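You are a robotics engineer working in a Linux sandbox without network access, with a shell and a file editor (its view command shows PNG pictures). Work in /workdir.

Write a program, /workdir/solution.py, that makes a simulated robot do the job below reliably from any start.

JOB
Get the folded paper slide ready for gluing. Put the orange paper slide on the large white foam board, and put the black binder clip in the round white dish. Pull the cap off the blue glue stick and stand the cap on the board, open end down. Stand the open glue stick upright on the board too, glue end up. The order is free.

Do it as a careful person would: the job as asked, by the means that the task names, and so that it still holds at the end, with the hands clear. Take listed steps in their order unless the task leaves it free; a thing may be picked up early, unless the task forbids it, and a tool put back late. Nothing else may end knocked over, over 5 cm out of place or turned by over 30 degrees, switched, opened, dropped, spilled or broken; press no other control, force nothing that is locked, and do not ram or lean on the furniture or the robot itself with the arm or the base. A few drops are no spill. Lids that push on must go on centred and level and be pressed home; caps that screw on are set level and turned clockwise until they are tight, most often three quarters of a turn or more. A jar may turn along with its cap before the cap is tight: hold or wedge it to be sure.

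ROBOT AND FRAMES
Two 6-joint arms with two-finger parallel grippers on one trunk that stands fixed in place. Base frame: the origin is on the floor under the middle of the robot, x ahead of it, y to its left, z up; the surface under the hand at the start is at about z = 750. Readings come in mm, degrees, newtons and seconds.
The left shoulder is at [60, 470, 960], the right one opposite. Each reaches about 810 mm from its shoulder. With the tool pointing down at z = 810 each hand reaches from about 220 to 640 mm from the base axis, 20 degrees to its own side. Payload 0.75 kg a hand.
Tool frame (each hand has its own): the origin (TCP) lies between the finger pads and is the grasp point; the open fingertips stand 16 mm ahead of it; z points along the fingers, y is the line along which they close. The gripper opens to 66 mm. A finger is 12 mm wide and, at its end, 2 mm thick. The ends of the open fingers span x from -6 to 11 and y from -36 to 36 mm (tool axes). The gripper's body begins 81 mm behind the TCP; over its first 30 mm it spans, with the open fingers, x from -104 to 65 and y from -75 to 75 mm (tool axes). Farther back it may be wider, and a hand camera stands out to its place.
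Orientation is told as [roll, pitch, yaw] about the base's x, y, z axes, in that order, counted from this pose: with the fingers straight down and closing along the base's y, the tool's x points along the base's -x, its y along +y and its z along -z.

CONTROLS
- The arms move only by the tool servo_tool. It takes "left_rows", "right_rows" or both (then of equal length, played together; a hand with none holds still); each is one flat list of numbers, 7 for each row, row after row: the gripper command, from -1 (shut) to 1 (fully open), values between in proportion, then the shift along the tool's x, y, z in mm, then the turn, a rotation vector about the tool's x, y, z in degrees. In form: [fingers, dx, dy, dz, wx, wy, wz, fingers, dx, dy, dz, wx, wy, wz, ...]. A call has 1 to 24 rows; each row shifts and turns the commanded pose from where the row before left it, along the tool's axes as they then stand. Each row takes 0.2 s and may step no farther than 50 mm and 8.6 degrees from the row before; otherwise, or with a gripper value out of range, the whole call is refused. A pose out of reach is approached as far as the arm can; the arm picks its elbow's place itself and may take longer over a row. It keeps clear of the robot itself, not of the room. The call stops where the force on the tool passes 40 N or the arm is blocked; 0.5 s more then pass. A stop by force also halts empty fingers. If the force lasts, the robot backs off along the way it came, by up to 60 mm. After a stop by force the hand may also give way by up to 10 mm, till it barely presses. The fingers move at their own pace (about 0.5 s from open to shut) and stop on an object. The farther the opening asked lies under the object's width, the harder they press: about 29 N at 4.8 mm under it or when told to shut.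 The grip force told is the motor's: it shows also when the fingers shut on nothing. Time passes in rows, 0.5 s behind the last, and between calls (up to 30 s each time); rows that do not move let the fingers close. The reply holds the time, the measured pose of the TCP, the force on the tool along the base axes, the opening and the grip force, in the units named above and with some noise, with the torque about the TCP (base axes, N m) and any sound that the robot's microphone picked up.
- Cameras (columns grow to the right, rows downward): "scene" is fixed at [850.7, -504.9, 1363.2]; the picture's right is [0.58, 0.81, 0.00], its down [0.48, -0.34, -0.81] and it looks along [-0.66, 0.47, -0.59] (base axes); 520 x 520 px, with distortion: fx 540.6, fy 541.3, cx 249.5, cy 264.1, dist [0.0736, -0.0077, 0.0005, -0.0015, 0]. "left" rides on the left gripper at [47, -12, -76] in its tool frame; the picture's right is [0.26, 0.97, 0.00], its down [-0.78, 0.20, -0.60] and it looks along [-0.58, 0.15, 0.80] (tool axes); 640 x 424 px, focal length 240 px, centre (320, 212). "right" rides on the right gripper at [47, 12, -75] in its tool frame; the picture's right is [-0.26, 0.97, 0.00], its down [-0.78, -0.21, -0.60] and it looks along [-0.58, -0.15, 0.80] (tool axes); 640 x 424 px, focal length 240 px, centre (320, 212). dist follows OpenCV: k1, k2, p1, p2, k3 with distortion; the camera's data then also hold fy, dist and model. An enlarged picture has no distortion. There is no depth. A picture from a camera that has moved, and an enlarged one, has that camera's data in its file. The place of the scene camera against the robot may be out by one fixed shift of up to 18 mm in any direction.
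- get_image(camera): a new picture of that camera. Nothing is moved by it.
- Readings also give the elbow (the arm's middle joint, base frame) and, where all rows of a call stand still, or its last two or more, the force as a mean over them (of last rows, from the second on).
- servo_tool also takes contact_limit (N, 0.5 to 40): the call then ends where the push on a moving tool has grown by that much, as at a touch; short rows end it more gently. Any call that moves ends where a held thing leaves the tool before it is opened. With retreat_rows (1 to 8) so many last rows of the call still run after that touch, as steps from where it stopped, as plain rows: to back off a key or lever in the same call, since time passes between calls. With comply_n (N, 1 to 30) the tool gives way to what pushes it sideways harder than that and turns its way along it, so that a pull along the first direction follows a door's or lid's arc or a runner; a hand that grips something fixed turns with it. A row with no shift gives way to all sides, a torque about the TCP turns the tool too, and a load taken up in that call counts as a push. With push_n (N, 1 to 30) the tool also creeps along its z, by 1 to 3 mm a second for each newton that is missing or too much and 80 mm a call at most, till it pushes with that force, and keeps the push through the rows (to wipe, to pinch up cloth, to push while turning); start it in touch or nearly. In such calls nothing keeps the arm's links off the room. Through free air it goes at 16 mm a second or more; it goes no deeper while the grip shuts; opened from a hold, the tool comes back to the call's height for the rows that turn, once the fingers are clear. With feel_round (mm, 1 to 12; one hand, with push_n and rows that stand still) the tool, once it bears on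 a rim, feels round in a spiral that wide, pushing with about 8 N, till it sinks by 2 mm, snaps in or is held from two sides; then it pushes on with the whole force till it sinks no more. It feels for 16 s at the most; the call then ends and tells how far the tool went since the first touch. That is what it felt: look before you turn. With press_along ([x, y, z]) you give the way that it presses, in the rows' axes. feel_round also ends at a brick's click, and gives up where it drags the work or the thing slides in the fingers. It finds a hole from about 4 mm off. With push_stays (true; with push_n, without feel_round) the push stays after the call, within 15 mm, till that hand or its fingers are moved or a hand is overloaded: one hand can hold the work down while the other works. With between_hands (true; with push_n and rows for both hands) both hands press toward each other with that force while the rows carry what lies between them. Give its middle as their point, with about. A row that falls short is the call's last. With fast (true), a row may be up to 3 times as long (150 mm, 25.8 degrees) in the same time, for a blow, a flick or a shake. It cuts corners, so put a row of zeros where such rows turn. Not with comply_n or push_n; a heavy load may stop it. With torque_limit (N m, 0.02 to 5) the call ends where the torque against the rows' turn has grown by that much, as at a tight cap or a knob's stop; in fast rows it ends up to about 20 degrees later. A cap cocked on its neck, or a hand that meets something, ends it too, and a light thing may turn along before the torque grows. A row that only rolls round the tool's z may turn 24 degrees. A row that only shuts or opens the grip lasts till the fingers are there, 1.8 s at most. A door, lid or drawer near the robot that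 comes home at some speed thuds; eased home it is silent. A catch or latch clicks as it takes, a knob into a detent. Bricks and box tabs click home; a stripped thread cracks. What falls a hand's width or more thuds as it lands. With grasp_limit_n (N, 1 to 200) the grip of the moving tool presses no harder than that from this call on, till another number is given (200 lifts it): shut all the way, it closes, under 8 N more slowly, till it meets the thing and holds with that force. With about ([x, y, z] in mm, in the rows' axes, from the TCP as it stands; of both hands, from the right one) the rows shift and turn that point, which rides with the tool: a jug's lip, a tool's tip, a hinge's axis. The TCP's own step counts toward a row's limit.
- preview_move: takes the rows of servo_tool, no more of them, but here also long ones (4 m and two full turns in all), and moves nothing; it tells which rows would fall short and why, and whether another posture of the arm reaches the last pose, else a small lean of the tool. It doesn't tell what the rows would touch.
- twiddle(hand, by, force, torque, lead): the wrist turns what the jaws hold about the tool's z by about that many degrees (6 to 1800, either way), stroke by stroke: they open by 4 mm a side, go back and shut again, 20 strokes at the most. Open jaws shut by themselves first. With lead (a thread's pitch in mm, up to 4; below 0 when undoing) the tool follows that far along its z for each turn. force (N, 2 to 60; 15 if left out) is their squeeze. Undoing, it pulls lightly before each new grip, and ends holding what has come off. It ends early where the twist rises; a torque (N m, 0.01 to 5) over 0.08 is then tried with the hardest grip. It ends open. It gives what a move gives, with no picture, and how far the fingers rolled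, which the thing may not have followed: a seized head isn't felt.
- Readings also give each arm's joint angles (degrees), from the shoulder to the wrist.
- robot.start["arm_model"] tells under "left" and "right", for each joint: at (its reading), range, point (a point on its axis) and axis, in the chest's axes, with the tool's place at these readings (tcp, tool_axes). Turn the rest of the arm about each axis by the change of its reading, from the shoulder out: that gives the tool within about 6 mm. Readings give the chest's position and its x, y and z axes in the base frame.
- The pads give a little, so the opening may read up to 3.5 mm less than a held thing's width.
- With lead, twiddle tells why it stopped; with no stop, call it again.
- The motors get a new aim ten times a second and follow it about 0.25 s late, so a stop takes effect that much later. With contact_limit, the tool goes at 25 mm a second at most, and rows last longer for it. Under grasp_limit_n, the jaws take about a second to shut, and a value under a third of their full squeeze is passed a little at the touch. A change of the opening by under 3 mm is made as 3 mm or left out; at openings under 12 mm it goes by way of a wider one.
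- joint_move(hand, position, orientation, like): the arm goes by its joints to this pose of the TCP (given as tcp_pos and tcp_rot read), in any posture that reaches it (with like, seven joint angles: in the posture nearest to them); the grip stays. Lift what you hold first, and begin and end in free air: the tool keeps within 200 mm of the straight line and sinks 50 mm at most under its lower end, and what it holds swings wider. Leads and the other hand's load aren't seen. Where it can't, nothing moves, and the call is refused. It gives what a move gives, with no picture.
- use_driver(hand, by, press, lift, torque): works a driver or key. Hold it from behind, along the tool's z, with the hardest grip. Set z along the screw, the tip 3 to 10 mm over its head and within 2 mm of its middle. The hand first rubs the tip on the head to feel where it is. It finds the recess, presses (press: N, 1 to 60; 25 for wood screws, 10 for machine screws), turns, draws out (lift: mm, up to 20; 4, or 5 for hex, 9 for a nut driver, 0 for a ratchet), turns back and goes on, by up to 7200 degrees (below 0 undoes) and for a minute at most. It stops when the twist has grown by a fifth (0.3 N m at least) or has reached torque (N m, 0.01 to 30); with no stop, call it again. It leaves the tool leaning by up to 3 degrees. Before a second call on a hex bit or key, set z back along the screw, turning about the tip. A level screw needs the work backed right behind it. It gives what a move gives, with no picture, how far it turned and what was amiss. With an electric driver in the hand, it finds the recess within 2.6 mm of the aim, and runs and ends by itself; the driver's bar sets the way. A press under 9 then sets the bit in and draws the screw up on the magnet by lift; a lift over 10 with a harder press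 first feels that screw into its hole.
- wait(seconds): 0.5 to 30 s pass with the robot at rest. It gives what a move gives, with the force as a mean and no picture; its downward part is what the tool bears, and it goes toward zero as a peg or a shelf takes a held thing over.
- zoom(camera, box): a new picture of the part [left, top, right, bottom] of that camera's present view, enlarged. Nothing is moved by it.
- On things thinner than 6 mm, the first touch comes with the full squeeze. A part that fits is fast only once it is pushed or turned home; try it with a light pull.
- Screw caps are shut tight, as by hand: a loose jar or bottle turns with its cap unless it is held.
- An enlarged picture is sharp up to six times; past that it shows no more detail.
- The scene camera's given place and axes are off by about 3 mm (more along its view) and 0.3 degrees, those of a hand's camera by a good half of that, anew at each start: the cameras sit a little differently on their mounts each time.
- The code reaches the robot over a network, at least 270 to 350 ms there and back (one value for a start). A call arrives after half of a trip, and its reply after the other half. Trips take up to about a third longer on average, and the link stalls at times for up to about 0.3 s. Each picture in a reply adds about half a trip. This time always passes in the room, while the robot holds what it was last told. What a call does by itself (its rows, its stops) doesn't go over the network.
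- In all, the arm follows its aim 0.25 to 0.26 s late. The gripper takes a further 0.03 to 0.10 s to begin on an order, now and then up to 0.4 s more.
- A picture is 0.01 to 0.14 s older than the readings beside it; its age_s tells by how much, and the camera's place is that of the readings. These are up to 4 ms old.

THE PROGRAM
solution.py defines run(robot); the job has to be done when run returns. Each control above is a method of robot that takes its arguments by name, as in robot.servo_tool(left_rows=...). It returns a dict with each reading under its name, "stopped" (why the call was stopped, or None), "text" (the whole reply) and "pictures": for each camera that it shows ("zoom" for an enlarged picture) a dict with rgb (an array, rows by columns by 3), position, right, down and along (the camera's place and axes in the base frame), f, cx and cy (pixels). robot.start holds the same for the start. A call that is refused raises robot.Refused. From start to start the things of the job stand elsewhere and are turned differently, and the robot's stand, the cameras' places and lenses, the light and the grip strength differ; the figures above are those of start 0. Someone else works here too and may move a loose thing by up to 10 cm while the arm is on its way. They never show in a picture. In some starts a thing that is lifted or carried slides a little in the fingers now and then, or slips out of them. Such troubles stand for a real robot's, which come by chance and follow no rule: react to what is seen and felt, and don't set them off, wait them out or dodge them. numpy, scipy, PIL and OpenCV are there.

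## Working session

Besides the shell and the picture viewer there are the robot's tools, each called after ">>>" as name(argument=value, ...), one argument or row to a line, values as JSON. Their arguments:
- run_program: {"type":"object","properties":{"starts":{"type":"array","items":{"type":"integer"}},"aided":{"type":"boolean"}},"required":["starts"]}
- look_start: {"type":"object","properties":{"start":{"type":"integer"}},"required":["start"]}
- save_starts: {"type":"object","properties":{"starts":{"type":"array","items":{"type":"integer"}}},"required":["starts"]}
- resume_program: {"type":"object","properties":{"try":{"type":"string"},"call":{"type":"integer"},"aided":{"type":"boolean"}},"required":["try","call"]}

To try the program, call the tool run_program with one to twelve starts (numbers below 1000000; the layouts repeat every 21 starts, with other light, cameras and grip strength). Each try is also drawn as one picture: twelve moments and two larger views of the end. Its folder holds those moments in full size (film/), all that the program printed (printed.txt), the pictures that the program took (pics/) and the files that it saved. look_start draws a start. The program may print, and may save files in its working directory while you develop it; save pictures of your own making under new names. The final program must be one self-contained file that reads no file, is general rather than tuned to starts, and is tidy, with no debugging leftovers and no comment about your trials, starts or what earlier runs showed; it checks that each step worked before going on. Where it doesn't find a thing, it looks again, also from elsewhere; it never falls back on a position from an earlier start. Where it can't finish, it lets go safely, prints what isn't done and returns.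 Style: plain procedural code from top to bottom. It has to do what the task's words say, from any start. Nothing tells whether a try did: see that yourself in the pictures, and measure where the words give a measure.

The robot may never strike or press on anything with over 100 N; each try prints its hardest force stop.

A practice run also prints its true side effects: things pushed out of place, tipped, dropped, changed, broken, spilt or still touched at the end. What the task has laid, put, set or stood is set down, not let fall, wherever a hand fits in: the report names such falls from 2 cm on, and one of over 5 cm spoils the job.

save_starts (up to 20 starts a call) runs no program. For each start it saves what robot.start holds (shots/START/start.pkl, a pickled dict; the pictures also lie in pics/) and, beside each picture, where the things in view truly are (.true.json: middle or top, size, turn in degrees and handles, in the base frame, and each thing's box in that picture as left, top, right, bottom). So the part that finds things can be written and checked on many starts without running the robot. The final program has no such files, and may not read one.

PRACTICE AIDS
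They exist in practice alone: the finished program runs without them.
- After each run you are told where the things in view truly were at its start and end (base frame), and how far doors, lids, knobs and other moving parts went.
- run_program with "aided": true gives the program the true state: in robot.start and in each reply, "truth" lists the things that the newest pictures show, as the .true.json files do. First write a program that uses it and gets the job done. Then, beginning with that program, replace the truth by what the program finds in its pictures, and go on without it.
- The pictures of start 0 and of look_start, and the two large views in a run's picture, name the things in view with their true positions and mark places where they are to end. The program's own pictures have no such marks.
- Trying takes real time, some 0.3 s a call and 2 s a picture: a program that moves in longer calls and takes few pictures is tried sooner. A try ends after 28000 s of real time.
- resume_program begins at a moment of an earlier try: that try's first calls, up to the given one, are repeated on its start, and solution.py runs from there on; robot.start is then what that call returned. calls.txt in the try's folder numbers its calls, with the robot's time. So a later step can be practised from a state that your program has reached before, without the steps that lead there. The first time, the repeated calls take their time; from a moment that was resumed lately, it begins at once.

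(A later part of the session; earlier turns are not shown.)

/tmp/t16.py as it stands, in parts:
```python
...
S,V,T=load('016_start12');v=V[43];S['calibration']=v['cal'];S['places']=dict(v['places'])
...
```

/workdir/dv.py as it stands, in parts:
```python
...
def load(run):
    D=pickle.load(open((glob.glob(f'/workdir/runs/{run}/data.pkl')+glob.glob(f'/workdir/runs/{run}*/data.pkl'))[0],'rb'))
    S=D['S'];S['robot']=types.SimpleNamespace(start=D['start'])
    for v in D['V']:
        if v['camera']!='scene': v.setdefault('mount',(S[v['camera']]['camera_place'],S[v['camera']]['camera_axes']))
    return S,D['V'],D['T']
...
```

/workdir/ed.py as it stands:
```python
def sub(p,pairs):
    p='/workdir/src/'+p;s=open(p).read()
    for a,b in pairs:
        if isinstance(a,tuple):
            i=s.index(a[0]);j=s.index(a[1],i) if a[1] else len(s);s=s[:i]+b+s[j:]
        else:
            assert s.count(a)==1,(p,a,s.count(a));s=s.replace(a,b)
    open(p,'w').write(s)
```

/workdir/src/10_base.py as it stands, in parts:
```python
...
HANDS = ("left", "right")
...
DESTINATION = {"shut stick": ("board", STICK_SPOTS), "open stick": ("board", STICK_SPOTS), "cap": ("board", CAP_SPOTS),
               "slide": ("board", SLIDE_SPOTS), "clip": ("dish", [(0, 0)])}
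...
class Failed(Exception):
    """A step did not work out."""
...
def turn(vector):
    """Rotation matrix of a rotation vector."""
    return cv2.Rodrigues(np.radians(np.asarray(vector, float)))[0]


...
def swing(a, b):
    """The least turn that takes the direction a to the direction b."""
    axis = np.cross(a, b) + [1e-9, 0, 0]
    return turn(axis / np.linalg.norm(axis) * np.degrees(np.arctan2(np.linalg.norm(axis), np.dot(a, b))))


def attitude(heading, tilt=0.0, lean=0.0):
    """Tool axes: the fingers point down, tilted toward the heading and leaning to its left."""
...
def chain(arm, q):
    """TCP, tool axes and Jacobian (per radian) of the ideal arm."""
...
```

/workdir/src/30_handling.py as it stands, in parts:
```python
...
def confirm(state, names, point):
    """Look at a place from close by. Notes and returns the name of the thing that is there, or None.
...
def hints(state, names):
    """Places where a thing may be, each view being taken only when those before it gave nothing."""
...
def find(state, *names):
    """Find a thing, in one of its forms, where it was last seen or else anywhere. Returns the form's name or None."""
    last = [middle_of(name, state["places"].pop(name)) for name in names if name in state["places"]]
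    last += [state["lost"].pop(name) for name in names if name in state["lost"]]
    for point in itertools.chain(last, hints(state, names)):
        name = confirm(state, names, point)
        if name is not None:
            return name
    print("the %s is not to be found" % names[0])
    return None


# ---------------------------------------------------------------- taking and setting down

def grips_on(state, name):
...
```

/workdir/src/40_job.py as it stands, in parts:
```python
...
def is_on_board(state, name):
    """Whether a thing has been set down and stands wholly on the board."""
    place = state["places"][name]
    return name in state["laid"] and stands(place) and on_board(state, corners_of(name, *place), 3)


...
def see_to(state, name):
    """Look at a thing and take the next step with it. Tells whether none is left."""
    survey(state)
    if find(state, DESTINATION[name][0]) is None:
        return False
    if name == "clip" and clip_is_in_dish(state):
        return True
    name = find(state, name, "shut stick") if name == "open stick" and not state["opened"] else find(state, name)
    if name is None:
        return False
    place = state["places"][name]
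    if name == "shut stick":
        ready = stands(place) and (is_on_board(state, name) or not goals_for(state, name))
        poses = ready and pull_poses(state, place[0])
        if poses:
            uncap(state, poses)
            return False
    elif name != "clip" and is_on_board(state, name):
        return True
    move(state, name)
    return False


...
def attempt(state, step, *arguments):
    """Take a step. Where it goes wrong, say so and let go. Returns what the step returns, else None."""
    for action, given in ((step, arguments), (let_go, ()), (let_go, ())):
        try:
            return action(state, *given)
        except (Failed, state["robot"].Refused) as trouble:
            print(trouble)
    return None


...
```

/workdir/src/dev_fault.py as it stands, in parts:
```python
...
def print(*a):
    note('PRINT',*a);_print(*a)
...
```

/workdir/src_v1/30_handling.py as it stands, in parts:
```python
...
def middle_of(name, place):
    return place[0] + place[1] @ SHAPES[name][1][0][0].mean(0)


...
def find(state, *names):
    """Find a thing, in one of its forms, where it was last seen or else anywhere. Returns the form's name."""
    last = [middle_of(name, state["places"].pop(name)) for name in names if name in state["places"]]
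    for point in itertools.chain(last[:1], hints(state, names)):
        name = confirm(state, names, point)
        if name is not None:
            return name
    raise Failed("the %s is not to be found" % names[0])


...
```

>>> run_program(
  starts=[11,12,18,19],
  aided=true,
)

```text
start 11: the program crashed; ended at 473 s after 253 calls; force stops 0; side effects: clip is still touched; clip jaw is still touched; clip does not stay where it was left; picture: runs/018_start11/film.png
truly, at the start (base frame, mm): paper slide middle [506.0, 63.0, 761.0], its own corners [[450.0, 108.0, 758.0], [435.0, 73.0, 758.0], [544.0, 32.0, 750.0], [555.0, 57.0, 750.0]], 75% lying open; foam base board top [320.0, 200.0, 755.0], turned -90.0 degrees; binder clip middle [474.0, -1.0, 758.0], turned -136.0 degrees; ramekin middle [424.0, -115.0, 773.0], turned 48.0 degrees; glue stick middle [380.0, -30.0, 791.0], turned -90.0 degrees; glue stick cap middle [380.0, -30.0, 822.0], turned -90.0 degrees; blue glue stick knob middle [380.0, -30.0, 756.0], turned to -0.0 degrees (shut 0.0, open 720.0); black binder clip upper wire middle [469.0, -6.0, 766.0], turned to -0.0 degrees (shut 0.0, open 160.0); black binder clip lower wire middle [465.0, -9.0, 751.0], turned to -0.0 degrees (shut 0.0, open 160.0); black binder clip jaw middle [475.0, 0.0, 758.0], turned to -0.0 degrees (shut 0.0, open 38.0); foam base board middle [320.0, 200.0, 752.0], turned -90.0 degrees; paper swim ring middle [543.0, -102.0, 750.0], its own corners [[532.0, -91.0, 750.0], [532.0, -113.0, 750.0], [554.0, -113.0, 750.0], [554.0, -91.0, 750.0]], 100% lying open; paper air bed middle [546.0, -98.0, 750.0], its own corners [[530.0, -93.0, 750.0], [536.0, -112.0, 750.0], [566.0, -101.0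, 750.0], [560.0, -83.0, 750.0]], 100% lying open; paper parasol middle [612.0, -126.0, 774.0], turned -75.0 degrees; wooden parasol stand middle [500.0, -345.0, 763.0], turned -90.0 degrees; paper swim ring middle [430.0, -385.0, 750.0], its own corners [[419.0, -374.0, 750.0], [419.0, -396.0, 750.0], [441.0, -396.0, 750.0], [441.0, -374.0, 750.0]], 100% lying open
truly, at the end (base frame, mm): paper slide middle [330.0, 252.0, 766.0], its own corners [[271.0, 293.0, 763.0], [259.0, 257.0, 763.0], [370.0, 223.0, 755.0], [379.0, 249.0, 755.0]], 73% lying open; binder clip middle [423.0, -115.0, 779.0], turned -135.0 degrees; ramekin middle [424.0, -115.0, 773.0], turned 48.0 degrees; black binder clip upper wire middle [421.0, -117.0, 789.0], turned to -0.0 degrees (shut 0.0, open 160.0); black binder clip jaw middle [425.0, -114.0, 778.0], turned to -0.0 degrees (shut 0.0, open 38.0); black binder clip lower wire middle [414.0, -125.0, 776.0], turned to 0.1 degrees (shut 0.0, open 160.0); paper swim ring middle [543.0, -102.0, 750.0], its own corners [[532.0, -91.0, 750.0], [532.0, -113.0, 750.0], [554.0, -113.0, 750.0], [554.0, -91.0, 750.0]], 100% lying open; paper air bed middle [546.0, -98.0, 750.0], its own corners [[530.0, -93.0, 750.0], [536.0, -112.0, 750.0], [566.0, -101.0, 750.0], [560.0, -83.0, 750.0]], 100% lying open; paper parasol middle [612.0, -126.0, 774.0], turned -75.0 degrees; sky blue pencil middle [710.0, 12.0, 753.0], turned 2.0 degrees; coloured pencil middle [706.0, 28.0, 753.0], turned 3.0 degrees; coloured pencil middle [702.0, 45.0, 753.0], turned 4.0 degrees; navy pencil middle [708.0, 36.0, 753.0], turned 3.0 degrees; coloured pencil middle [718.0, 20.0, 753.0], turned 2.0 degrees; coloured pencil middle [711.0, 53.0, 753.0], turned 4.0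 degrees; coloured pencil middle [708.0, 69.0, 753.0], turned 5.0 degrees
truly, parts that move: blue glue stick knob turns from 0 (shut) to 720 (open) degrees: -0 at the start, -0 to 0.3 on the way, 0.3 at the end; black binder clip upper wire turns from 0 (shut) to 160 (open) degrees: -0 at the start, -0 to -0 on the way, -0 at the end; black binder clip lower wire turns from 0 (shut) to 160 (open) degrees: -0 at the start, -0 to 0.1 on the way, 0.1 at the end; black binder clip jaw turns from 0 (shut) to 38 (open) degrees: -0 at the start, -0 to -0 on the way, -0 at the end; hot glue rod slides from 0 (shut) to 45 (open) mm: 0 at the start, 0 to 0 on the way, 0 at the end; glue gun switch slides from 0 (shut) to 8 (open) mm: 0 at the start, 0 to 0 on the way, 0 at the end; glue gun trigger slides from 0 (shut) to 10 (open) mm: -0 at the start, -0 to -0 on the way, -0 at the end; blue glue stick glue slides from 0 (shut) to 8 (open) mm: 0 at the start, 0 to 0 on the way, 0 at the end
alg/_linalg.py:2431: RuntimeWarning: invalid value encountered in det
  r = _umath_linalg.det(a, signature=signature)
Traceback (most recent call last):
  File "solution.py", line 1575, in run
    try: _run(robot)
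         ~~~~^^^^^^^
  File "solution.py", line 1546, in run
    undone = [part for name, part in PARTS.items() if not finish(state, name)]
                                                          ~~~~~~^^^^^^^^^^^^^
  File "solution.py", line 1532, in finish
    results.append(attempt(state, see_to, name))
                   ~~~~~~~^^^^^^^^^^^^^^^^^^^^^
  File "solution.py", line 1519, in attempt
    return action(state, *given)
  File "solution.py", line 1627, in see_to
    r=_see_to(state,*names)
  File "solution.py", line 1457, in see_to
    move(state, name)
    ~~~~^^^^^^^^^^^^^
  File "solution.py", line 1376, in move
    set_down(state, hand, fallbacks)
    ~~~~~~~~^^^^^^^^^^^^^^^^^^^^^^^^
  File "solution.py", line 1644, in set_down
    _uncap_sd(state,hand,fallbacks)
    ~~~~~~~~~^^^^^^^^^^^^^^^^^^^^^^
  File "solution.py", line 1624, in set_down
    _set_down(state,hand,fallbacks)
    ~~~~~~~~~^^^^^^^^^^^^^^^^^^^^^^
  File "solution.py", line 1353, in set_down
    settle(state, hand, tcp + 6 * UP, axes, within=2.0)
    ~~~~~~^^^^^^^^^^^^^^^^^^^^^^^^^^^^^^^^^^^^^^^^^^^^^
  File "solution.py", line 310, in settle
    if np.linalg.norm(turn_between(here_axes, axes)) > 1.3 or np.linalg.norm(tcp - here) > 8:
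                      ~~~~~~~~~~~~^^^^^^^^^^^^^^^^^
  File "solution.py", line 73, in turn_between
    return Rotation.from_matrix(b @ a.T).as_rotvec(degrees=True)
           ~~~~~~~~~~~~~~~~~~~~^^^^^^^^^
  File "scipy/spatial/transform/_rotation.pyx", line 1159, in scipy.spatial.transform._rotation.Rotation.from_matrix
numpy.linalg.LinAlgError: SVD did not converge

start 12: the program ran to its end; ended at 773 s after 380 calls; force stops 0; side effects: none; picture: runs/018_start12/film.png
truly, at the start (base frame, mm): paper slide middle [506.0, 13.0, 761.0], its own corners [[450.0, 58.0, 758.0], [435.0, 23.0, 758.0], [544.0, -18.0, 750.0], [555.0, 7.0, 750.0]], 75% lying open; foam base board top [320.0, 150.0, 755.0], turned -90.0 degrees; binder clip middle [495.0, -145.0, 758.0], turned 0.0 degrees; ramekin middle [291.0, -285.0, 773.0], turned -91.0 degrees; glue stick middle [380.0, -80.0, 791.0], turned -90.0 degrees; glue stick cap middle [380.0, -80.0, 822.0], turned -90.0 degrees; foam base board middle [320.0, 150.0, 752.0], turned -90.0 degrees; blue glue stick knob middle [380.0, -80.0, 756.0], turned to -0.0 degrees (shut 0.0, open 720.0); black binder clip upper wire middle [502.0, -145.0, 766.0], turned to -0.0 degrees (shut 0.0, open 160.0); black binder clip jaw middle [493.0, -145.0, 758.0], turned to -0.0 degrees (shut 0.0, open 38.0); black binder clip lower wire middle [507.0, -145.0, 751.0], turned to -0.0 degrees (shut 0.0, open 160.0); paper swim ring middle [543.0, -152.0, 750.0], its own corners [[532.0, -141.0, 750.0], [532.0, -163.0, 750.0], [554.0, -163.0, 750.0], [554.0, -141.0, 750.0]], 100% lying open; paper air bed middle [546.0, -148.0, 750.0], its own corners [[530.0, -143.0, 750.0], [536.0, -162.0, 750.0], [566.0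, -151.0, 750.0], [560.0, -133.0, 750.0]], 100% lying open; paper swim ring middle [435.0, -365.0, 750.0], its own corners [[424.0, -354.0, 750.0], [424.0, -376.0, 750.0], [446.0, -376.0, 750.0], [446.0, -354.0, 750.0]], 100% lying open; paper pool middle [618.0, 235.0, 767.0], turned -80.0 degrees; paper parasol middle [612.0, -176.0, 774.0], turned -75.0 degrees
truly, at the end (base frame, mm): paper slide middle [330.0, 201.0, 766.0], its own corners [[272.0, 243.0, 763.0], [258.0, 207.0, 763.0], [369.0, 171.0, 755.0], [379.0, 198.0, 755.0]], 73% lying open; foam base board top [321.0, 151.0, 755.0], turned -90.0 degrees; binder clip middle [290.0, -284.0, 766.0], turned 0.0 degrees; ramekin middle [292.0, -285.0, 773.0], turned -90.0 degrees; glue stick middle [328.0, 71.0, 796.0], turned -75.0 degrees; black binder clip upper wire middle [296.0, -284.0, 774.0], turned to -0.0 degrees (shut 0.0, open 160.0); black binder clip jaw middle [288.0, -284.0, 766.0], turned to -0.0 degrees (shut 0.0, open 38.0); black binder clip lower wire middle [302.0, -284.0, 759.0], turned to -0.0 degrees (shut 0.0, open 160.0); paper swim ring middle [430.0, -435.0, 750.0], its own corners [[419.0, -424.0, 750.0], [419.0, -446.0, 750.0], [441.0, -446.0, 750.0], [441.0, -424.0, 750.0]], 100% lying open; paper swim ring middle [435.0, -365.0, 750.0], its own corners [[424.0, -354.0, 750.0], [424.0, -376.0, 750.0], [446.0, -376.0, 750.0], [446.0, -354.0, 750.0]], 100% lying open; wooden parasol stand middle [500.0, -395.0, 763.0], turned -90.0 degrees; craft paper sheet middle [512.0, 435.0, 750.0], its own corners [[411.0, 514.0, 750.0], [403.0, 367.0, 750.0], [613.0, 356.0, 750.0], [621.0, 503.0, 750.0]], 100% lying open; foam base board middle [321.0, 151.0, 752.0], turned -90.0 degrees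; craft paper sheet middle [515.0, 605.0, 750.0], its own corners [[408.0, 675.0, 751.0], [413.0, 527.0, 750.0], [623.0, 535.0, 750.0], [617.0, 683.0, 750.0]], 100% lying open; glue stick cap middle [321.0, 122.0, 766.0], turned -5.0 degrees; hot glue rod middle [647.0, -552.0, 868.0], slid to 0.0 (shut 0.0, open 45.0)
truly, parts that move: blue glue stick knob turns from 0 (shut) to 720 (open) degrees: -0 at the start, -0 to 18.7 on the way, 18.7 at the end; black binder clip upper wire turns from 0 (shut) to 160 (open) degrees: -0 at the start, -0 to -0 on the way, -0 at the end; black binder clip jaw turns from 0 (shut) to 38 (open) degrees: -0 at the start, -0 to -0 on the way, -0 at the end; black binder clip lower wire turns from 0 (shut) to 160 (open) degrees: -0 at the start, -0 to 0.1 on the way, -0 at the end; hot glue rod slides from 0 (shut) to 45 (open) mm: 0 at the start, 0 to 0 on the way, 0 at the end; glue gun switch slides from 0 (shut) to 8 (open) mm: 0 at the start, 0 to 0 on the way, 0 at the end; desk lamp switch turns from -12 (shut) to 12 (open) degrees: 12 at the start, 12 to 12 on the way, 12 at the end; blue glue stick glue slides from 0 (shut) to 8 (open) mm: -0 at the start, -0 to 0.2 on the way, 0.2 at the end
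layout 12 ['topple cap']
the cap has slipped out
no hand can get at the cap
no hand can get at the cap
all done

start 18: the program ran to its end; ended at 1902 s after 788 calls; force stops 0; side effects: glue stick tipped; base board was pushed out of place; picture: runs/018_start18/film.png
truly, at the start (base frame, mm): paper slide middle [506.0, 63.0, 761.0], its own corners [[450.0, 108.0, 758.0], [435.0, 73.0, 758.0], [544.0, 32.0, 750.0], [555.0, 57.0, 750.0]], 75% lying open; foam base board top [320.0, 200.0, 755.0], turned -90.0 degrees; binder clip middle [539.0, 0.0, 758.0], turned 22.0 degrees; ramekin middle [382.0, -182.0, 773.0], turned -102.0 degrees; glue stick middle [380.0, -30.0, 791.0], turned -90.0 degrees; glue stick cap middle [380.0, -30.0, 822.0], turned -90.0 degrees; foam base board middle [320.0, 200.0, 752.0], turned -90.0 degrees; blue glue stick knob middle [380.0, -30.0, 756.0], turned to -0.0 degrees (shut 0.0, open 720.0); paper swim ring middle [435.0, -315.0, 750.0], its own corners [[424.0, -304.0, 750.0], [424.0, -326.0, 750.0], [446.0, -326.0, 750.0], [446.0, -304.0, 750.0]], 100% lying open; paper swim ring middle [543.0, -102.0, 750.0], its own corners [[532.0, -91.0, 750.0], [532.0, -113.0, 750.0], [554.0, -113.0, 750.0], [554.0, -91.0, 750.0]], 100% lying open; paper air bed middle [546.0, -98.0, 750.0], its own corners [[530.0, -93.0, 750.0], [536.0, -112.0, 750.0], [566.0, -101.0, 750.0], [560.0, -83.0, 750.0]], 100% lying open; black binder clip upper wire middle [545.0, 2.0, 766.0], turned to -0.0 degrees (shut 0.0, open 160.0); black binder clip jaw middle [537.0, -1.0, 758.0], turned to -0.0 degrees (shut 0.0, open 38.0); wooden parasol stand middle [500.0, -345.0, 763.0], turned -90.0 degrees; paper swim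 ring middle [430.0, -385.0, 750.0], its own corners [[419.0, -374.0, 750.0], [419.0, -396.0, 750.0], [441.0, -396.0, 750.0], [441.0, -374.0, 750.0]], 100% lying open; black binder clip lower wire middle [550.0, 4.0, 751.0], turned to -0.0 degrees (shut 0.0, open 160.0)
truly, at the end (base frame, mm): paper slide middle [350.0, 296.0, 765.0], its own corners [[289.0, 334.0, 763.0], [278.0, 296.0, 763.0], [392.0, 270.0, 755.0], [399.0, 297.0, 755.0]], 73% lying open; foam base board top [346.0, 247.0, 755.0], turned -87.0 degrees; binder clip middle [380.0, -184.0, 766.0], turned 22.0 degrees; ramekin middle [382.0, -182.0, 773.0], turned -102.0 degrees; glue stick middle [394.0, 39.0, 760.0], turned 66.0 degrees; paper swim ring middle [430.0, -385.0, 750.0], its own corners [[419.0, -374.0, 750.0], [419.0, -396.0, 750.0], [441.0, -396.0, 750.0], [441.0, -374.0, 750.0]], 100% lying open; paper swim ring middle [435.0, -315.0, 750.0], its own corners [[424.0, -304.0, 750.0], [424.0, -326.0, 750.0], [446.0, -326.0, 750.0], [446.0, -304.0, 750.0]], 100% lying open; foam base board middle [346.0, 247.0, 752.0], turned -87.0 degrees; wooden parasol stand middle [500.0, -345.0, 763.0], turned -90.0 degrees; craft paper sheet middle [512.0, 485.0, 750.0], its own corners [[411.0, 564.0, 750.0], [403.0, 417.0, 750.0], [613.0, 406.0, 750.0], [621.0, 553.0, 750.0]], 100% lying open; glue stick cap middle [325.0, 175.0, 766.0], turned -34.0 degrees; black binder clip upper wire middle [386.0, -182.0, 774.0], turned to 0.0 degrees (shut 0.0, open 160.0); black binder clip jaw middle [378.0, -185.0, 766.0], turned to -0.0 degrees (shut 0.0, open 38.0); hot glue rod middle [647.0, -502.0, 868.0], slid to 0.0 (shut 0.0, open 45.0); glue gun switch middle [653.0, -541.0, 889.0], slid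 to 0.0 (shut 0.0, open 8.0); craft paper sheet middle [515.0, 655.0, 750.0], its own corners [[408.0, 725.0, 751.0], [413.0, 577.0, 750.0], [623.0, 585.0, 750.0], [617.0, 733.0, 750.0]], 100% lying open
truly, parts that move: blue glue stick knob turns from 0 (shut) to 720 (open) degrees: -0 at the start, -0 to 8.4 on the way, 8.4 at the end; black binder clip upper wire turns from 0 (shut) to 160 (open) degrees: -0 at the start, -0 to -0 on the way, 0 at the end; black binder clip jaw turns from 0 (shut) to 38 (open) degrees: -0 at the start, -0 to -0 on the way, -0 at the end; black binder clip lower wire turns from 0 (shut) to 160 (open) degrees: -0 at the start, -0 to 0.1 on the way, -0 at the end; hot glue rod slides from 0 (shut) to 45 (open) mm: 0 at the start, 0 to 0 on the way, 0 at the end; glue gun switch slides from 0 (shut) to 8 (open) mm: 0 at the start, 0 to 0 on the way, 0 at the end; glue gun trigger slides from 0 (shut) to 10 (open) mm: -0 at the start, -0 to -0 on the way, -0 at the end; blue glue stick glue slides from 0 (shut) to 8 (open) mm: 0 at the start, 0 to 0.1 on the way, 0.1 at the end
layout 18 ['topple cap', 'drop slide']
the cap has slipped out
the open stick is not to be found
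the open stick is not to be found
the open stick is not to be found
the open stick is not to be found
the open stick is not to be found
the open stick is not to be found
the open stick is not to be found
the open stick is not to be found
the fingers did not close on the cap
the slide has slipped out
not done: standing the open glue stick on the board

start 19: the program ran to its end; ended at 576 s after 301 calls; force stops 0; side effects: none; picture: runs/018_start19/film.png
truly, at the start (base frame, mm): paper slide middle [506.0, 13.0, 761.0], its own corners [[450.0, 58.0, 758.0], [435.0, 23.0, 758.0], [544.0, -18.0, 750.0], [555.0, 7.0, 750.0]], 75% lying open; foam base board top [320.0, 150.0, 755.0], turned -90.0 degrees; binder clip middle [468.0, -43.0, 758.0], turned -10.0 degrees; ramekin middle [344.0, -171.0, 773.0], turned -81.0 degrees; glue stick middle [380.0, -80.0, 791.0], turned -90.0 degrees; glue stick cap middle [380.0, -80.0, 822.0], turned -90.0 degrees; foam base board middle [320.0, 150.0, 752.0], turned -90.0 degrees; blue glue stick knob middle [380.0, -80.0, 756.0], turned to -0.0 degrees (shut 0.0, open 720.0); black binder clip upper wire middle [474.0, -44.0, 766.0], turned to -0.0 degrees (shut 0.0, open 160.0); black binder clip jaw middle [466.0, -43.0, 758.0], turned to -0.0 degrees (shut 0.0, open 38.0); paper swim ring middle [435.0, -365.0, 750.0], its own corners [[424.0, -354.0, 750.0], [424.0, -376.0, 750.0], [446.0, -376.0, 750.0], [446.0, -354.0, 750.0]], 100% lying open; paper swim ring middle [543.0, -152.0, 750.0], its own corners [[532.0, -141.0, 750.0], [532.0, -163.0, 750.0], [554.0, -163.0, 750.0], [554.0, -141.0, 750.0]], 100% lying open; paper air bed middle [546.0, -148.0, 750.0], its own corners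 [[530.0, -143.0, 750.0], [536.0, -162.0, 750.0], [566.0, -151.0, 750.0], [560.0, -133.0, 750.0]], 100% lying open; black binder clip lower wire middle [480.0, -45.0, 751.0], turned to -0.0 degrees (shut 0.0, open 160.0); paper parasol middle [612.0, -176.0, 774.0], turned -75.0 degrees; paper swim ring middle [430.0, -435.0, 750.0], its own corners [[419.0, -424.0, 750.0], [419.0, -446.0, 750.0], [441.0, -446.0, 750.0], [441.0, -424.0, 750.0]], 100% lying open
truly, at the end (base frame, mm): paper slide middle [329.0, 196.0, 766.0], its own corners [[272.0, 239.0, 763.0], [258.0, 203.0, 763.0], [369.0, 166.0, 755.0], [379.0, 192.0, 755.0]], 74% lying open; foam base board top [321.0, 149.0, 755.0], turned -90.0 degrees; binder clip middle [348.0, -171.0, 766.0], turned -10.0 degrees; ramekin middle [344.0, -171.0, 773.0], turned -81.0 degrees; glue stick middle [326.0, 65.0, 796.0], turned -86.0 degrees; paper swim ring middle [430.0, -435.0, 750.0], its own corners [[419.0, -424.0, 750.0], [419.0, -446.0, 750.0], [441.0, -446.0, 750.0], [441.0, -424.0, 750.0]], 100% lying open; paper swim ring middle [435.0, -365.0, 750.0], its own corners [[424.0, -354.0, 750.0], [424.0, -376.0, 750.0], [446.0, -376.0, 750.0], [446.0, -354.0, 750.0]], 100% lying open; wooden parasol stand middle [500.0, -395.0, 763.0], turned -90.0 degrees; craft paper sheet middle [512.0, 435.0, 750.0], its own corners [[411.0, 514.0, 750.0], [403.0, 367.0, 750.0], [613.0, 355.0, 750.0], [621.0, 503.0, 750.0]], 100% lying open; black binder clip upper wire middle [354.0, -172.0, 774.0], turned to -0.0 degrees (shut 0.0, open 160.0); black binder clip jaw middle [346.0, -171.0, 766.0], turned to -0.0 degrees (shut 0.0, open 38.0); foam base board middle [321.0, 149.0, 752.0], turned -90.0 degrees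; glue stick cap middle [322.0, 120.0, 766.0], turned -90.0 degrees; hot glue rod middle [647.0, -552.0, 868.0], slid to 0.0 (shut 0.0, open 45.0); glue gun switch middle [653.0, -591.0, 889.0], slid to 0.0 (shut 0.0, open 8.0); blue glue stick glue middle [326.0, 65.0, 805.0], slid to -0.0 (shut 0.0, open 8.0)
truly, parts that move: blue glue stick knob turns from 0 (shut) to 720 (open) degrees: -0 at the start, -0 to -0 on the way, 0 at the end; black binder clip upper wire turns from 0 (shut) to 160 (open) degrees: -0 at the start, -0 to -0 on the way, -0 at the end; black binder clip jaw turns from 0 (shut) to 38 (open) degrees: -0 at the start, -0 to -0 on the way, -0 at the end; black binder clip lower wire turns from 0 (shut) to 160 (open) degrees: -0 at the start, -0 to 0.1 on the way, -0 at the end; hot glue rod slides from 0 (shut) to 45 (open) mm: 0 at the start, 0 to 0 on the way, 0 at the end; glue gun switch slides from 0 (shut) to 8 (open) mm: 0 at the start, 0 to 0 on the way, 0 at the end; blue glue stick glue slides from 0 (shut) to 8 (open) mm: -0 at the start, -0 to -0 on the way, -0 at the end
layout 19 ['upend']
there is no way to carry the cap
all done
```

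```bash
cd /workdir && head -60 runs/018_start18/log.txt | cut -c1-220
```

```text
11 v2 survey board [322.1 196.9 750. ] y-0 up1.0 1.00
11 v2 survey dish [ 386. -184.  750.] y0 up1.0 0.85
11 v2 survey slide [506.2  60.  750. ] y-24 up1.0 0.95
11 v2 survey clip [540.2  -3.1 750. ] y20 up1.0 0.93
11 v2 survey shut stick [382.3 -33.2 750. ] y0 up1.0 0.90
11 v2 TRUTH paper slide [506  63 761] yNone tNone; binder clip [539   0 758] y22.0 t0; ramekin [ 382 -182  773] y-102.0 t0; glue stick [380 -30 791] y-90.0 t0
18 v3 ('board',) [322.1 196.9 752.5] board [324.  198.4 750. ] y-0 up1.0 0.97
28 v4 ('open stick', 'shut stick') [382.3 -33.2 818. ] shut stick [382.6 -31.7 750. ] y0 up1.0 0.77
38 v5 both shut stick [382.1 -32.1 750. ] y0 up1.0 0.83
38 v5 plan shut stick left [381.2 -28.7 832.8] [ 0.18 -0.68 -0.71] goals_for
52 v6 left 110.00 shut stick [381.9 -31.9 750. ] y0 up1.0 0.89
55 v7 left 45.00 shut stick [382. -32. 750.] y0 up1.0 0.92
61 v7 gripped 19.20 [ 1.  -1.   0.3]
61 v7 carry shut stick [323.7 118.4 750. ] y0 up1.0 [ 0.18 -0.68 -0.71]
63 v8 held shut stick [0.08 0.   0.24] [-0.   -0.09 -0.  ] 0.94
68 v9 held shut stick [0.01 0.   0.15] [-0.   -0.07  0.  ] 0.94
68 v9 bare 0.00
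70 v10 held shut stick [ 0.03  0.   -0.06] [-0.    0.05 -0.  ] 0.94
73 v10 down [ 1.5 -0.2  0.1]
73 v11 held shut stick [-0.01  0.    0.03] [ 0.   -0.02 -0.  ] 0.95
84 v12 TRUTH paper slide [506  63 761] yNone tNone; binder clip [539   0 758] y22.0 t0; ramekin [ 382 -182  773] y-102.0 t0; glue stick [321 120 796] y-89.0 t0; glue stick cap [321 120 827] y-89.0 t0
92 v13 ('board',) [324.  198.4 752.5] board [323.1 198.3 750. ] y-0 up1.0 0.97
98 v14 ('open stick', 'shut stick') [324.8 118.3 822.9] shut stick [323.2 118.3 755. ] y0 up1.0 0.90
107 v15 both shut stick [323.2 118.5 755. ] y0 up1.0 0.88
124 v16 unmatched
124 v16 right 110.00 shut stick [323.5 119.3 755. ] y0 up1.0 0.94
127 v17 unmatched
127 v17 right 45.00 shut stick [323.2 119.5 755. ] y0 up1.0 0.95
136 v17 gripped 18.50 [0.1 1.4 2.6]
142 v18 left 110.00 shut stick [326.1 116.  755. ] y0 up1.0 0.87
145 v19 left 45.00 shut stick [326.1 115.3 755. ] y0 up1.0 0.82
158 v19 gripped 20.00 [-1.4  0.4 -1.8]
160 v19 6 -0.03 [3.8, 5.8, 4.9] [-6.5, -12.6, 0.6]
161 v19 9 -0.02 [2.6, 8.4, 0.3] [-1.8, -5.4, 2.6]
162 v19 12 -0.03 [3.8, 5.5, -4.0] [-5.5, -9.7, 6.6]
163 v19 15 0.17 [5.1, 6.7, -2.6] [0.1, -3.9, 8.6]
165 v19 18 0.29 [3.6, 9.5, -6.1] [-3.7, -8.3, 12.2]
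166 v19 21 2.35 [-1.0, 8.4, -6.5] [-1.2, -4.2, 12.6]
167 v19 24 3.03 [1.0, 5.8, -8.8] [0.4, -1.7, 15.1]
168 v19 27 3.83 [2.9, 5.8, -10.3] [-0.2, -1.6, 15.7]
170 v19 30 4.82 [2.5, 6.0, -11.8] [-0.6, -3.2, 16.9]
171 v19 33 14.66 [-1.7, 1.1, -7.8] [-0.3, -2.2, 14.8]
172 v19 36 18.86 [-3.5, 0.4, -9.3] [0.5, -1.1, 13.6]
175 v20 held cap [-3.7  0.  -1.9] [-0.  -6.9 -0. ] 0.74
182 v20 FAULT topple cap
190 v20 PRINT the cap has slipped out
209 v21 TRUTH paper slide [506  63 761] yNone tNone; binder clip [539   0 758] y22.0 t0; ramekin [ 382 -182  773] y-102.0 t0; glue stick [323 123 796] y-91.0 t0; glue stick cap [309 108 766] y-93.0 t0
217 v22 ('board',) [323.1 198.3 752.5] board [323.5 199.  750. ] y-0 up1.0 0.96
223 v23 ('open stick',) [322.8 122.  821.4] open stick [325.9 121.3 755. ] y0 up1.0 0.44
235 v24 both open stick [325.8 121.3 755. ] y0 up1.0 0.45
251 v26 ('open stick',) [326.8 119.9 816.5] open stick [326.3 121.1 755. ] y0 up1.0 0.43
262 v27 both open stick [260.9 100.5 755. ] y0 up1.0 0.46
289 v29 ('open stick',) [308.2  83.2 816.5] open stick [326.5 121.5 755. ] y0 up1.0 0.47
293 v30 ('open stick',) [326.5 121.5 816.5] open stick [326.5 121.5 755. ] y0 up1.0 0.44
305 v31 both open stick [260.7 100.8 755. ] y0 up1.0 0.46
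336 v34 ('open stick',) [308.  127.5 816.5] open stick [326.3 121.3 755. ] y0 up1.0 0.44
347 v35 both open stick [370.5 120.6 765. ] y-167 up0.0 0.45
361 v36 ('open stick',) [309.2 109.9 765. ] open stick [326.7 121.1 755. ] y0 up1.0 0.44
372 v37 both open stick [326.5 121.2 755. ] y0 up1.0 0.46
404 v42 PRINT the open stick is not to be found
```

View /workdir/runs/018_start18/film.png

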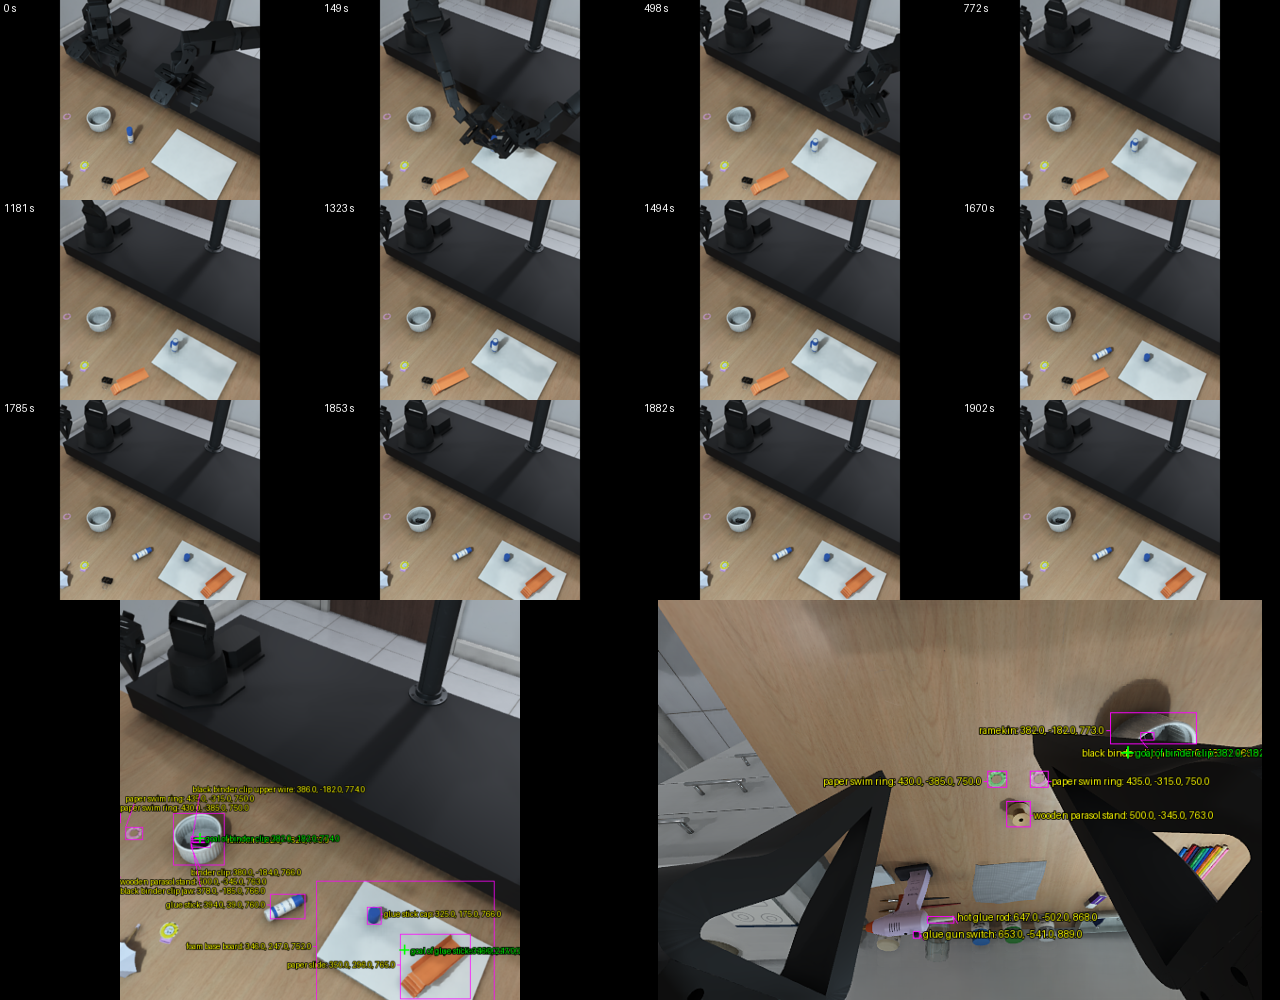

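```bash
cd /workdir && grep -n -A12 "plan cap" runs/018_start18/log.txt | head -30 | cut -c1-200; python3 - <<'EOF'
from ed import sub
sub('10_base.py',[('''    axis = np.cross(a, b) + [1e-9, 0, 0]
    return turn(axis / np.linalg.norm(axis) * np.degrees(np.arctan2(np.linalg.norm(axis), np.dot(a, b))))''',
'''    axis = np.cross(a, b)
    angle = np.degrees(np.arctan2(np.linalg.norm(axis), np.dot(a, b)))
    if np.linalg.norm(axis) < 1e-6:
        axis = np.cross(a, [1, 2, 3])
    return turn(axis / np.linalg.norm(axis) * angle)''')])
sub('30_handling.py',[('''    """Find a thing, in one of its forms, where it was last seen or else anywhere. Returns the form's name or None."""
    last = [middle_of(name, state["places"].pop(name)) for name in names if name in state["places"]]
''','''    """Find a thing, in one of its forms, where it was last seen or else anywhere. Returns the form's name.

    Where it is not found, the hands go on keeping clear of its last place.
    """
    known = {name: state["places"].pop(name) for name in names if name in state["places"]}
    last = [middle_of(name, place) for name, place in known.items()]
'''),('''    for point in itertools.chain(last, hints(state, names)):
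        name = confirm(state, names, point)
        if name is not None:
            return name
    print("the %s is not to be found" % names[0])
    return None
''','''    try:
        for point in itertools.chain(last, hints(state, names)):
            name = confirm(state, names, point)
            if name is not None:
                return name
        raise Failed("the %s is not to be found" % names[0])
    except Failed:
        state["places"].update(known)
        raise
''')])
sub('40_job.py',[('''    if find(state, DESTINATION[name][0]) is None:
        return False
''','''    find(state, DESTINATION[name][0])
'''),('''    if name is None:
        return False
    place = state''','''    place = state'''),
('''        except (Failed, state["robot"].Refused) as trouble:''','''        except (Failed, state["robot"].Refused, ValueError, cv2.error) as trouble:''')])
EOF
grep -E "FAULT|plan|carry|PRINT" runs/018_start11/log.txt | cut -c1-160
```

```text
144:1522 v179 plan cap left [311.5 109.8 777.8] [ 0.18 -0.68 -0.71] goals_for
145-1536 v180 left 110.00 cap [313.  105.7 755. ] y0 up1.0 0.82
146-1539 v181 unmatched
147-1539 v181 left 45.00 cap [313.  106.4 755. ] y0 up1.0 0.84
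148-1545 v181 gripped 0.00 [ 0.35 -0.6   0.24]
149-1545 v181 PRINT the fingers did not close on the cap
150-1557 v182 TRUTH paper slide [506  63 761] yNone tNone; binder clip [539   0 758] y22.0 t0; ramekin [ 382 -182  773] y-102.0 t0; glue stick [394  39 760] y66.0 t90; glue stick cap [247  71 761] y-8
151-1564 v183 ('board',) [324.8 199.3 752.5] board [325.9 199.6 750. ] y0 up1.0 0.96
152-1571 v184 ('cap',) [313.  106.4 766.5] cap [238.7  68.4 760.5] y-3 up0.0 0.86
153-1575 v185 ('cap',) [250.2  67.7 760.5] cap [239.   69.  760.5] y0 up0.0 0.86
154-1580 v186 both cap [238.7  69.5 760.5] y1 up0.0 0.90
155-1580 v186 hollow 23 0.66 0.00
156:1580 v186 plan cap left [259.8  69.8 768.1] [-0.57 -0.01 -0.82] goals_for
157-1592 v187 left 110.00 cap [238.5  69.9 760.5] y0 up0.0 0.85
158-1595 v188 left 45.00 cap [238.   69.9 760.5] y1 up0.0 0.81
159-1609 v188 gripped 20.00 [ 0.1 -2.3  3.9]
160-1609 v188 carry cap [326.  169.6 750. ] y0 up1.0 [ 0.39  0.72 -0.57]
161-1611 v189 held cap [-0.47 -0.   -0.64] [-0.   1.1 -0. ] 0.93
162-1618 v190 held cap [0.4 0.  1.3] [ 0.  -3.4  0. ] 0.91
163-1618 v190 bare 0.00
164-1622 v191 held cap [-1.  -0.  -1.6] [-0.  3. -0.] 0.92
165-1626 v191 down [0.6 0.1 1.4]
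166-1626 v192 held cap [0.48 0.   0.24] [-0.    0.32 -0.  ] 0.92
167-1640 v193 survey board [350.5 244.5 750. ] y3 up1.0 0.98
168-1640 v193 TRUTH paper slide [506  63 761] yNone tNone; binder clip [539   0 758] y22.0 t0; ramekin [ 382 -182  773] y-102.0 t0; glue stick [394  39 760] y66.0 t90; glue stick cap [325 175 766] y-3
43 v5 plan shut stick left [375.2 -23.5 832.8] [ 0.18 -0.68 -0.71] goals_for
67 v7 carry shut stick [314.  122.2 750. ] y0 up1.0 [ 0.18 -0.68 -0.71]
185 v20 FAULT upend
192 v20 PRINT there is no way to carry the cap
258 v28 plan cap left [341.6 134.6 777.8] [-0.35 -0.61 -0.71] goals_for
276 v30 carry cap [313.7 173.3 750. ] y0 up1.0 [-0.35 -0.61 -0.71]
341 v41 plan slide left [513.6  88.  778. ] [-0.2  -0.46 -0.87] goals_for
367 v43 carry slide [313.3 261.3 750. ] y0 up1.0 [-0.2  -0.46 -0.87]
426 v54 plan clip right [465.4   0.9 771.6] [ 0.23  0.25 -0.94] goals_for
463 v56 carry clip [ 421. -110.  750.] y0 up1.0 [-0.  0. -1.]
```

```bash
cd /workdir && cat show.py; python3 show.py 018_start18 187,188,189,190,191,192 3; ls runs/018_start18 runs/018_start18/film; awk '$0 ~ /16[0-3][0-9]\.[0-9] ?s|160[0-9]|161[0-9]|162[0-9]/' runs/018_start18/calls.txt | head -5 | cut -c1-250
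```

```text
import sys
exec(open('dv.py').read())
S,V,T=load(sys.argv[1]);ims=[]
for i in sys.argv[2].split(','):
    v=V[int(i)];im=v['rgb'].copy()
    if v['camera']!='scene': im=im[:330,70:570].copy()
    cv2.putText(im,i,(5,20),0,.7,(255,0,0),2);ims.append(im)
sheet(ims,int(sys.argv[3]) if len(sys.argv)>3 else 4,size=(450,297))
runs/018_start18:
calls.txt
data.pkl
film
film.png
log.txt
pics
printed.txt
solution.py

runs/018_start18/film:
00_0s.png
01_149s.png
02_498s.png
03_772s.png
04_1181s.png
05_1323s.png
06_1494s.png
07_1670s.png
08_1785s.png
09_1853s.png
10_1882s.png
11_1902s.png
618 1600.8 s servo_tool
619 1602.1 s servo_tool
620 1603.3 s servo_tool
621 1604.6 s servo_tool
622 1605.8 s servo_tool
```

View /tmp/a.png

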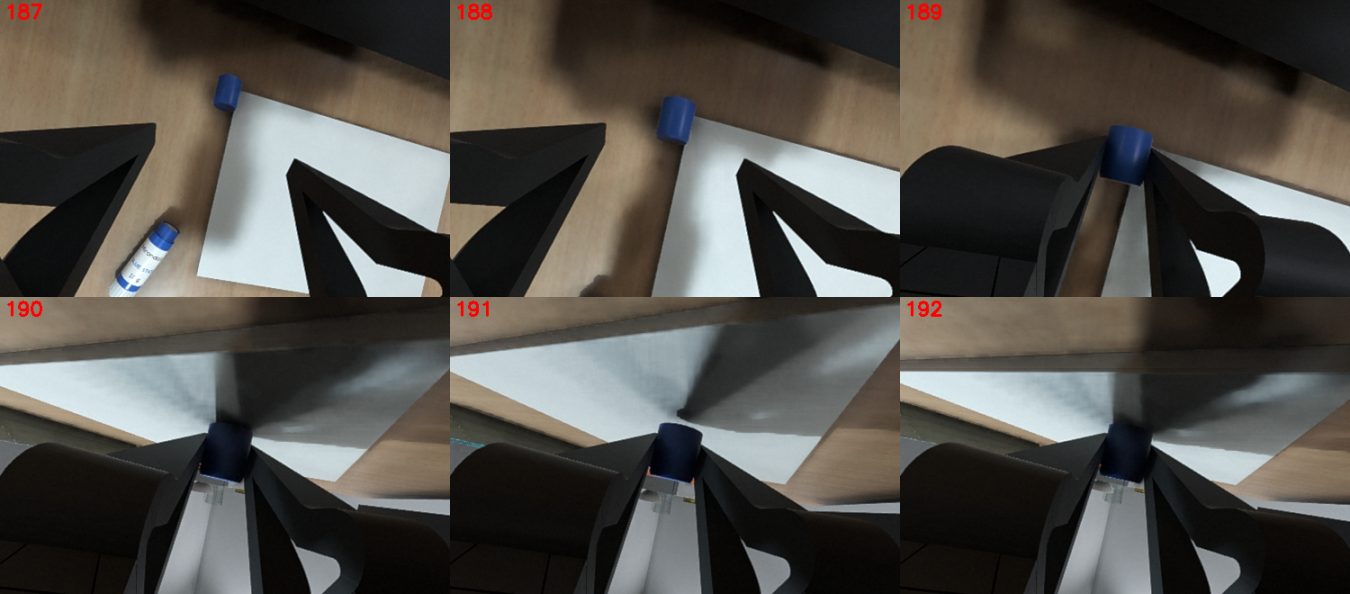

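```bash
cd /workdir && cat > /tmp/t17.py <<'EOF'
exec(open('dv.py').read())
import os
for r in sorted(glob.glob('runs/01[4-8]_*/data.pkl')):
    try: S=pickle.load(open(r,'rb'))['S']
    except Exception as e: continue
    print(r[5:-9],*[np.round(S[h]['play'],1).tolist() for h in HANDS])
EOF
python3 /tmp/t17.py | tr -d ' ' | sed 's/-0\.0/0/g;s/0\.0/0/g'
```

```text
014_start1[[0.2,-0.1,-0.4,-0.2,-0.2,0.7],[-0.1,0.3,-0.1,-0.7,0.1,0]][[0.4,-0.2,0.1,0,0,0.6],[0.2,-0.1,-0.1,-0.4,0,0.2]]
014_start10[[0.6,-0.2,-0.2,-0.1,0,1.1],[0.1,0.3,-0.1,-0.8,0.1,0.3]][[0.5,-0.2,0,-0.5,-0.3,0.7],[0.2,0.2,0,-0.6,-0.4,0.6]]
014_start13[[-0.3,-0.4,-0.1,0.1,0.5,0.1],[-0.2,-0.2,-0.1,-0.5,0.5,-0.1]][[0.5,0,-0.3,0,0.2,0.5],[-0.1,0.1,0,-0.3,0.1,0.1]]
014_start14[[0.3,-0.5,-0.2,-0.1,0.2,0.4],[0.1,-0.6,-0.1,-0.1,0.4,0]][[0.8,0.2,-0.3,0.1,0.2,0.6],[0.1,0.3,-0.6,-0.8,0.3,0.1]]
014_start6[[0.7,0,-0.2,-0.3,-0.2,1.0],[0.1,0.2,0,-0.5,0.1,0.3]][[0.9,0.2,-0.1,-0.8,0.3,0.7],[0.3,-0.1,-0.4,-1.3,0,-0.4]]
014_start7[[0.6,0.1,-1.0,-0.1,0.8,1.2],[0.1,0.3,-0.4,-0.8,0.7,0.1]][[1.1,0.5,-0.4,-0.2,0.4,1.2],[0.2,0.3,-0.5,-1.1,0.4,0.1]]
014_start8[[0.8,0.1,-0.7,-0.2,0.1,1.4],[0.2,0.3,-0.4,-1.1,0,0.4]][[0.3,-0.3,0.4,-0.4,-0.3,0.6],[0,0,0,-0.8,-0.2,0.1]]
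014_start9[[0.6,-0.3,-0.1,-0.2,-0.2,0.7],[0.4,0,0.1,-0.4,-0.3,0.5]][[0.9,0,-0.2,-0.1,0.1,0.7],[0,0.5,-0.6,-0.3,0.2,0.2]]
015_start11[[0,-0.2,-0.2,-0.3,0.3,0.5],[-0.1,-0.4,-0.3,-0.9,0.3,-0.1]][[0.6,-0.1,0,-0.5,0.2,0.9],[0,0,-0.4,-0.4,0.2,0]]
015_start12[[0.7,-0.5,0,-0.4,0.2,1.0],[0.3,-0.1,-0.1,-1.0,0,0.5]][[0.2,-0.1,0,-0.4,0.1,0.4],[-0.1,-0.1,-0.2,-0.2,-0.1,0.1]]
015_start15[[0.2,0.2,-0.2,-0.1,0,0.2],[-0.1,0.2,-0.2,-0.5,-0.2,0]][[-0.2,-0.3,0,0.2,0.4,0.2],[-0.3,-0.3,-0.4,0,0.4,-0.4]]
015_start16[[0.6,0.3,0.1,0.1,0.1,0.5],[0.2,0.2,-0.3,-0.6,-0.2,-0.2]][[0.4,0.2,-0.5,0,0.5,0.6],[-0.2,0.1,-0.5,-0.1,0.3,-0.1]]
015_start18[[0.1,-0.9,0.3,-0.4,0.4,0.7],[-0.1,-0.6,0,-1.0,0.4,0.2]][[0.2,-0.1,0.1,0,0.1,0.5],[-0.1,-0.3,-0.3,-0.2,0.1,-0.1]]
015_start19[[0.7,0.1,-0.3,-0.2,-0.1,0.9],[0.1,0.2,-0.2,-1.0,-0.4,0.2]][[0.5,0.1,-0.3,0,0,0.7],[0.3,0.2,-0.2,-0.6,-0.3,0.1]]
016_start11[[0.6,-0.3,-0.2,0.1,0.2,0.9],[0.2,-0.1,-0.3,-0.8,0.3,-0.1]][[0.8,-0.3,0.2,-0.3,-0.1,0.9],[0.2,0,-0.3,-0.5,0,0.4]]
016_start12[[0.6,-0.2,0.3,0.2,0.1,0.9],[0.2,0,0,-0.5,0,0.3]][[0.6,-0.1,0.1,-0.5,-0.2,0.8],[0.2,0.3,-0.1,-0.4,-0.4,0.6]]
016_start15[[0,-0.1,-0.3,0.3,0.4,0.5],[-0.3,-0.3,-0.5,-0.7,0.4,-0.8]][[0.7,-0.4,0.3,-0.5,-0.1,0.8],[0.2,-0.1,0,-0.6,-0.3,0.3]]
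016_start16[[0,0.2,0.1,0.4,-0.1,0.4],[-0.4,0.2,-0.2,-0.4,-0.1,-0.5]][[0.6,-0.2,0,0,0.3,1.2],[0.1,0.1,-0.2,-0.8,-0.1,0.3]]
016_start17[[0.5,-0.7,0.3,-0.3,0,0.7],[0.5,-0.4,0,-0.9,0.3,0.3]][[0.5,0.1,0,0.4,0,0.5],[-0.1,0.1,-0.5,-0.3,0.2,-0.1]]
016_start18[[0.4,-0.1,-0.1,-0.1,0,0.8],[0.2,0.1,-0.1,-1.0,0,0.1]][[0.4,-0.2,0.2,-0.2,0,0.6],[0.1,-0.2,-0.1,-0.7,0.1,-0.1]]
017_start11[[0.4,0.1,-0.1,0.3,0.1,0.7],[-0.1,0.1,-0.3,-0.7,0.1,-0.3]][[0.4,-0.2,0.4,0,-0.2,0.4],[0.1,-0.1,-0.2,0.6,0.1,0.2]]
017_start12[[0.4,-0.2,0.1,0.1,0.1,0.6],[0.1,0,-0.3,-0.5,0.1,-0.1]][[0.5,0,-0.4,-0.1,0.3,0.7],[-0.1,0,-0.3,-0.3,0.2,0.1]]
017_start16[[0.4,0.2,-0.2,0,0,0.8],[-0.2,0.2,-0.4,-0.8,-0.1,-0.2]][[0.6,-0.1,-0.2,-0.4,0.2,0.7],[0.2,-0.1,-0.2,-0.4,0.3,0.4]]
017_start17[[0.4,-0.1,0.1,-0.5,-0.3,0.7],[0.1,0,-0.3,-0.9,-0.1,0.4]][[0.3,-0.1,0.2,0.3,0,0.5],[-0.1,-0.2,-0.4,-0.5,0.4,-0.1]]
017_start19[[0,0.1,0.5,0.1,-0.1,0],[-0.2,-0.1,-0.2,-0.9,-0.2,-0.4]][[0,0.4,-0.2,0.1,0.3,0.2],[-0.3,0.1,-0.5,0.1,0.1,-0.3]]
018_start11[[1.0,0.3,-0.2,-0.1,-0.1,0.9],[0.3,0.1,-0.3,-0.9,-0.2,0.1]][[0,-0.1,0.9,-0.3,-0.3,0],[-0.3,-0.1,0.1,-0.4,-0.4,-0.3]]
018_start12[[0.7,-0.1,-0.4,-0.1,-0.1,1.2],[0.1,0.3,-0.2,-0.8,0.1,0.2]][[0.7,0.3,-0.3,-0.2,0.1,0.6],[0.1,0.7,-0.4,-0.4,-0.1,0.2]]
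018_start18[[0.7,-0.3,-0.1,-0.5,0.3,1.4],[0.5,0.1,-0.3,-1.0,0.3,0.6]][[0.2,0,-0.1,0.1,0,0.9],[-0.2,0.1,-0.3,-0.3,0,0]]
018_start19[[0.5,0.1,-0.4,0,0.2,0.7],[0.1,0.4,-0.3,-0.7,0.1,0.3]][[0.2,0.1,0,0.3,0.2,0.3],[0,0.1,-0.2,-0.1,0.1,0]]
```

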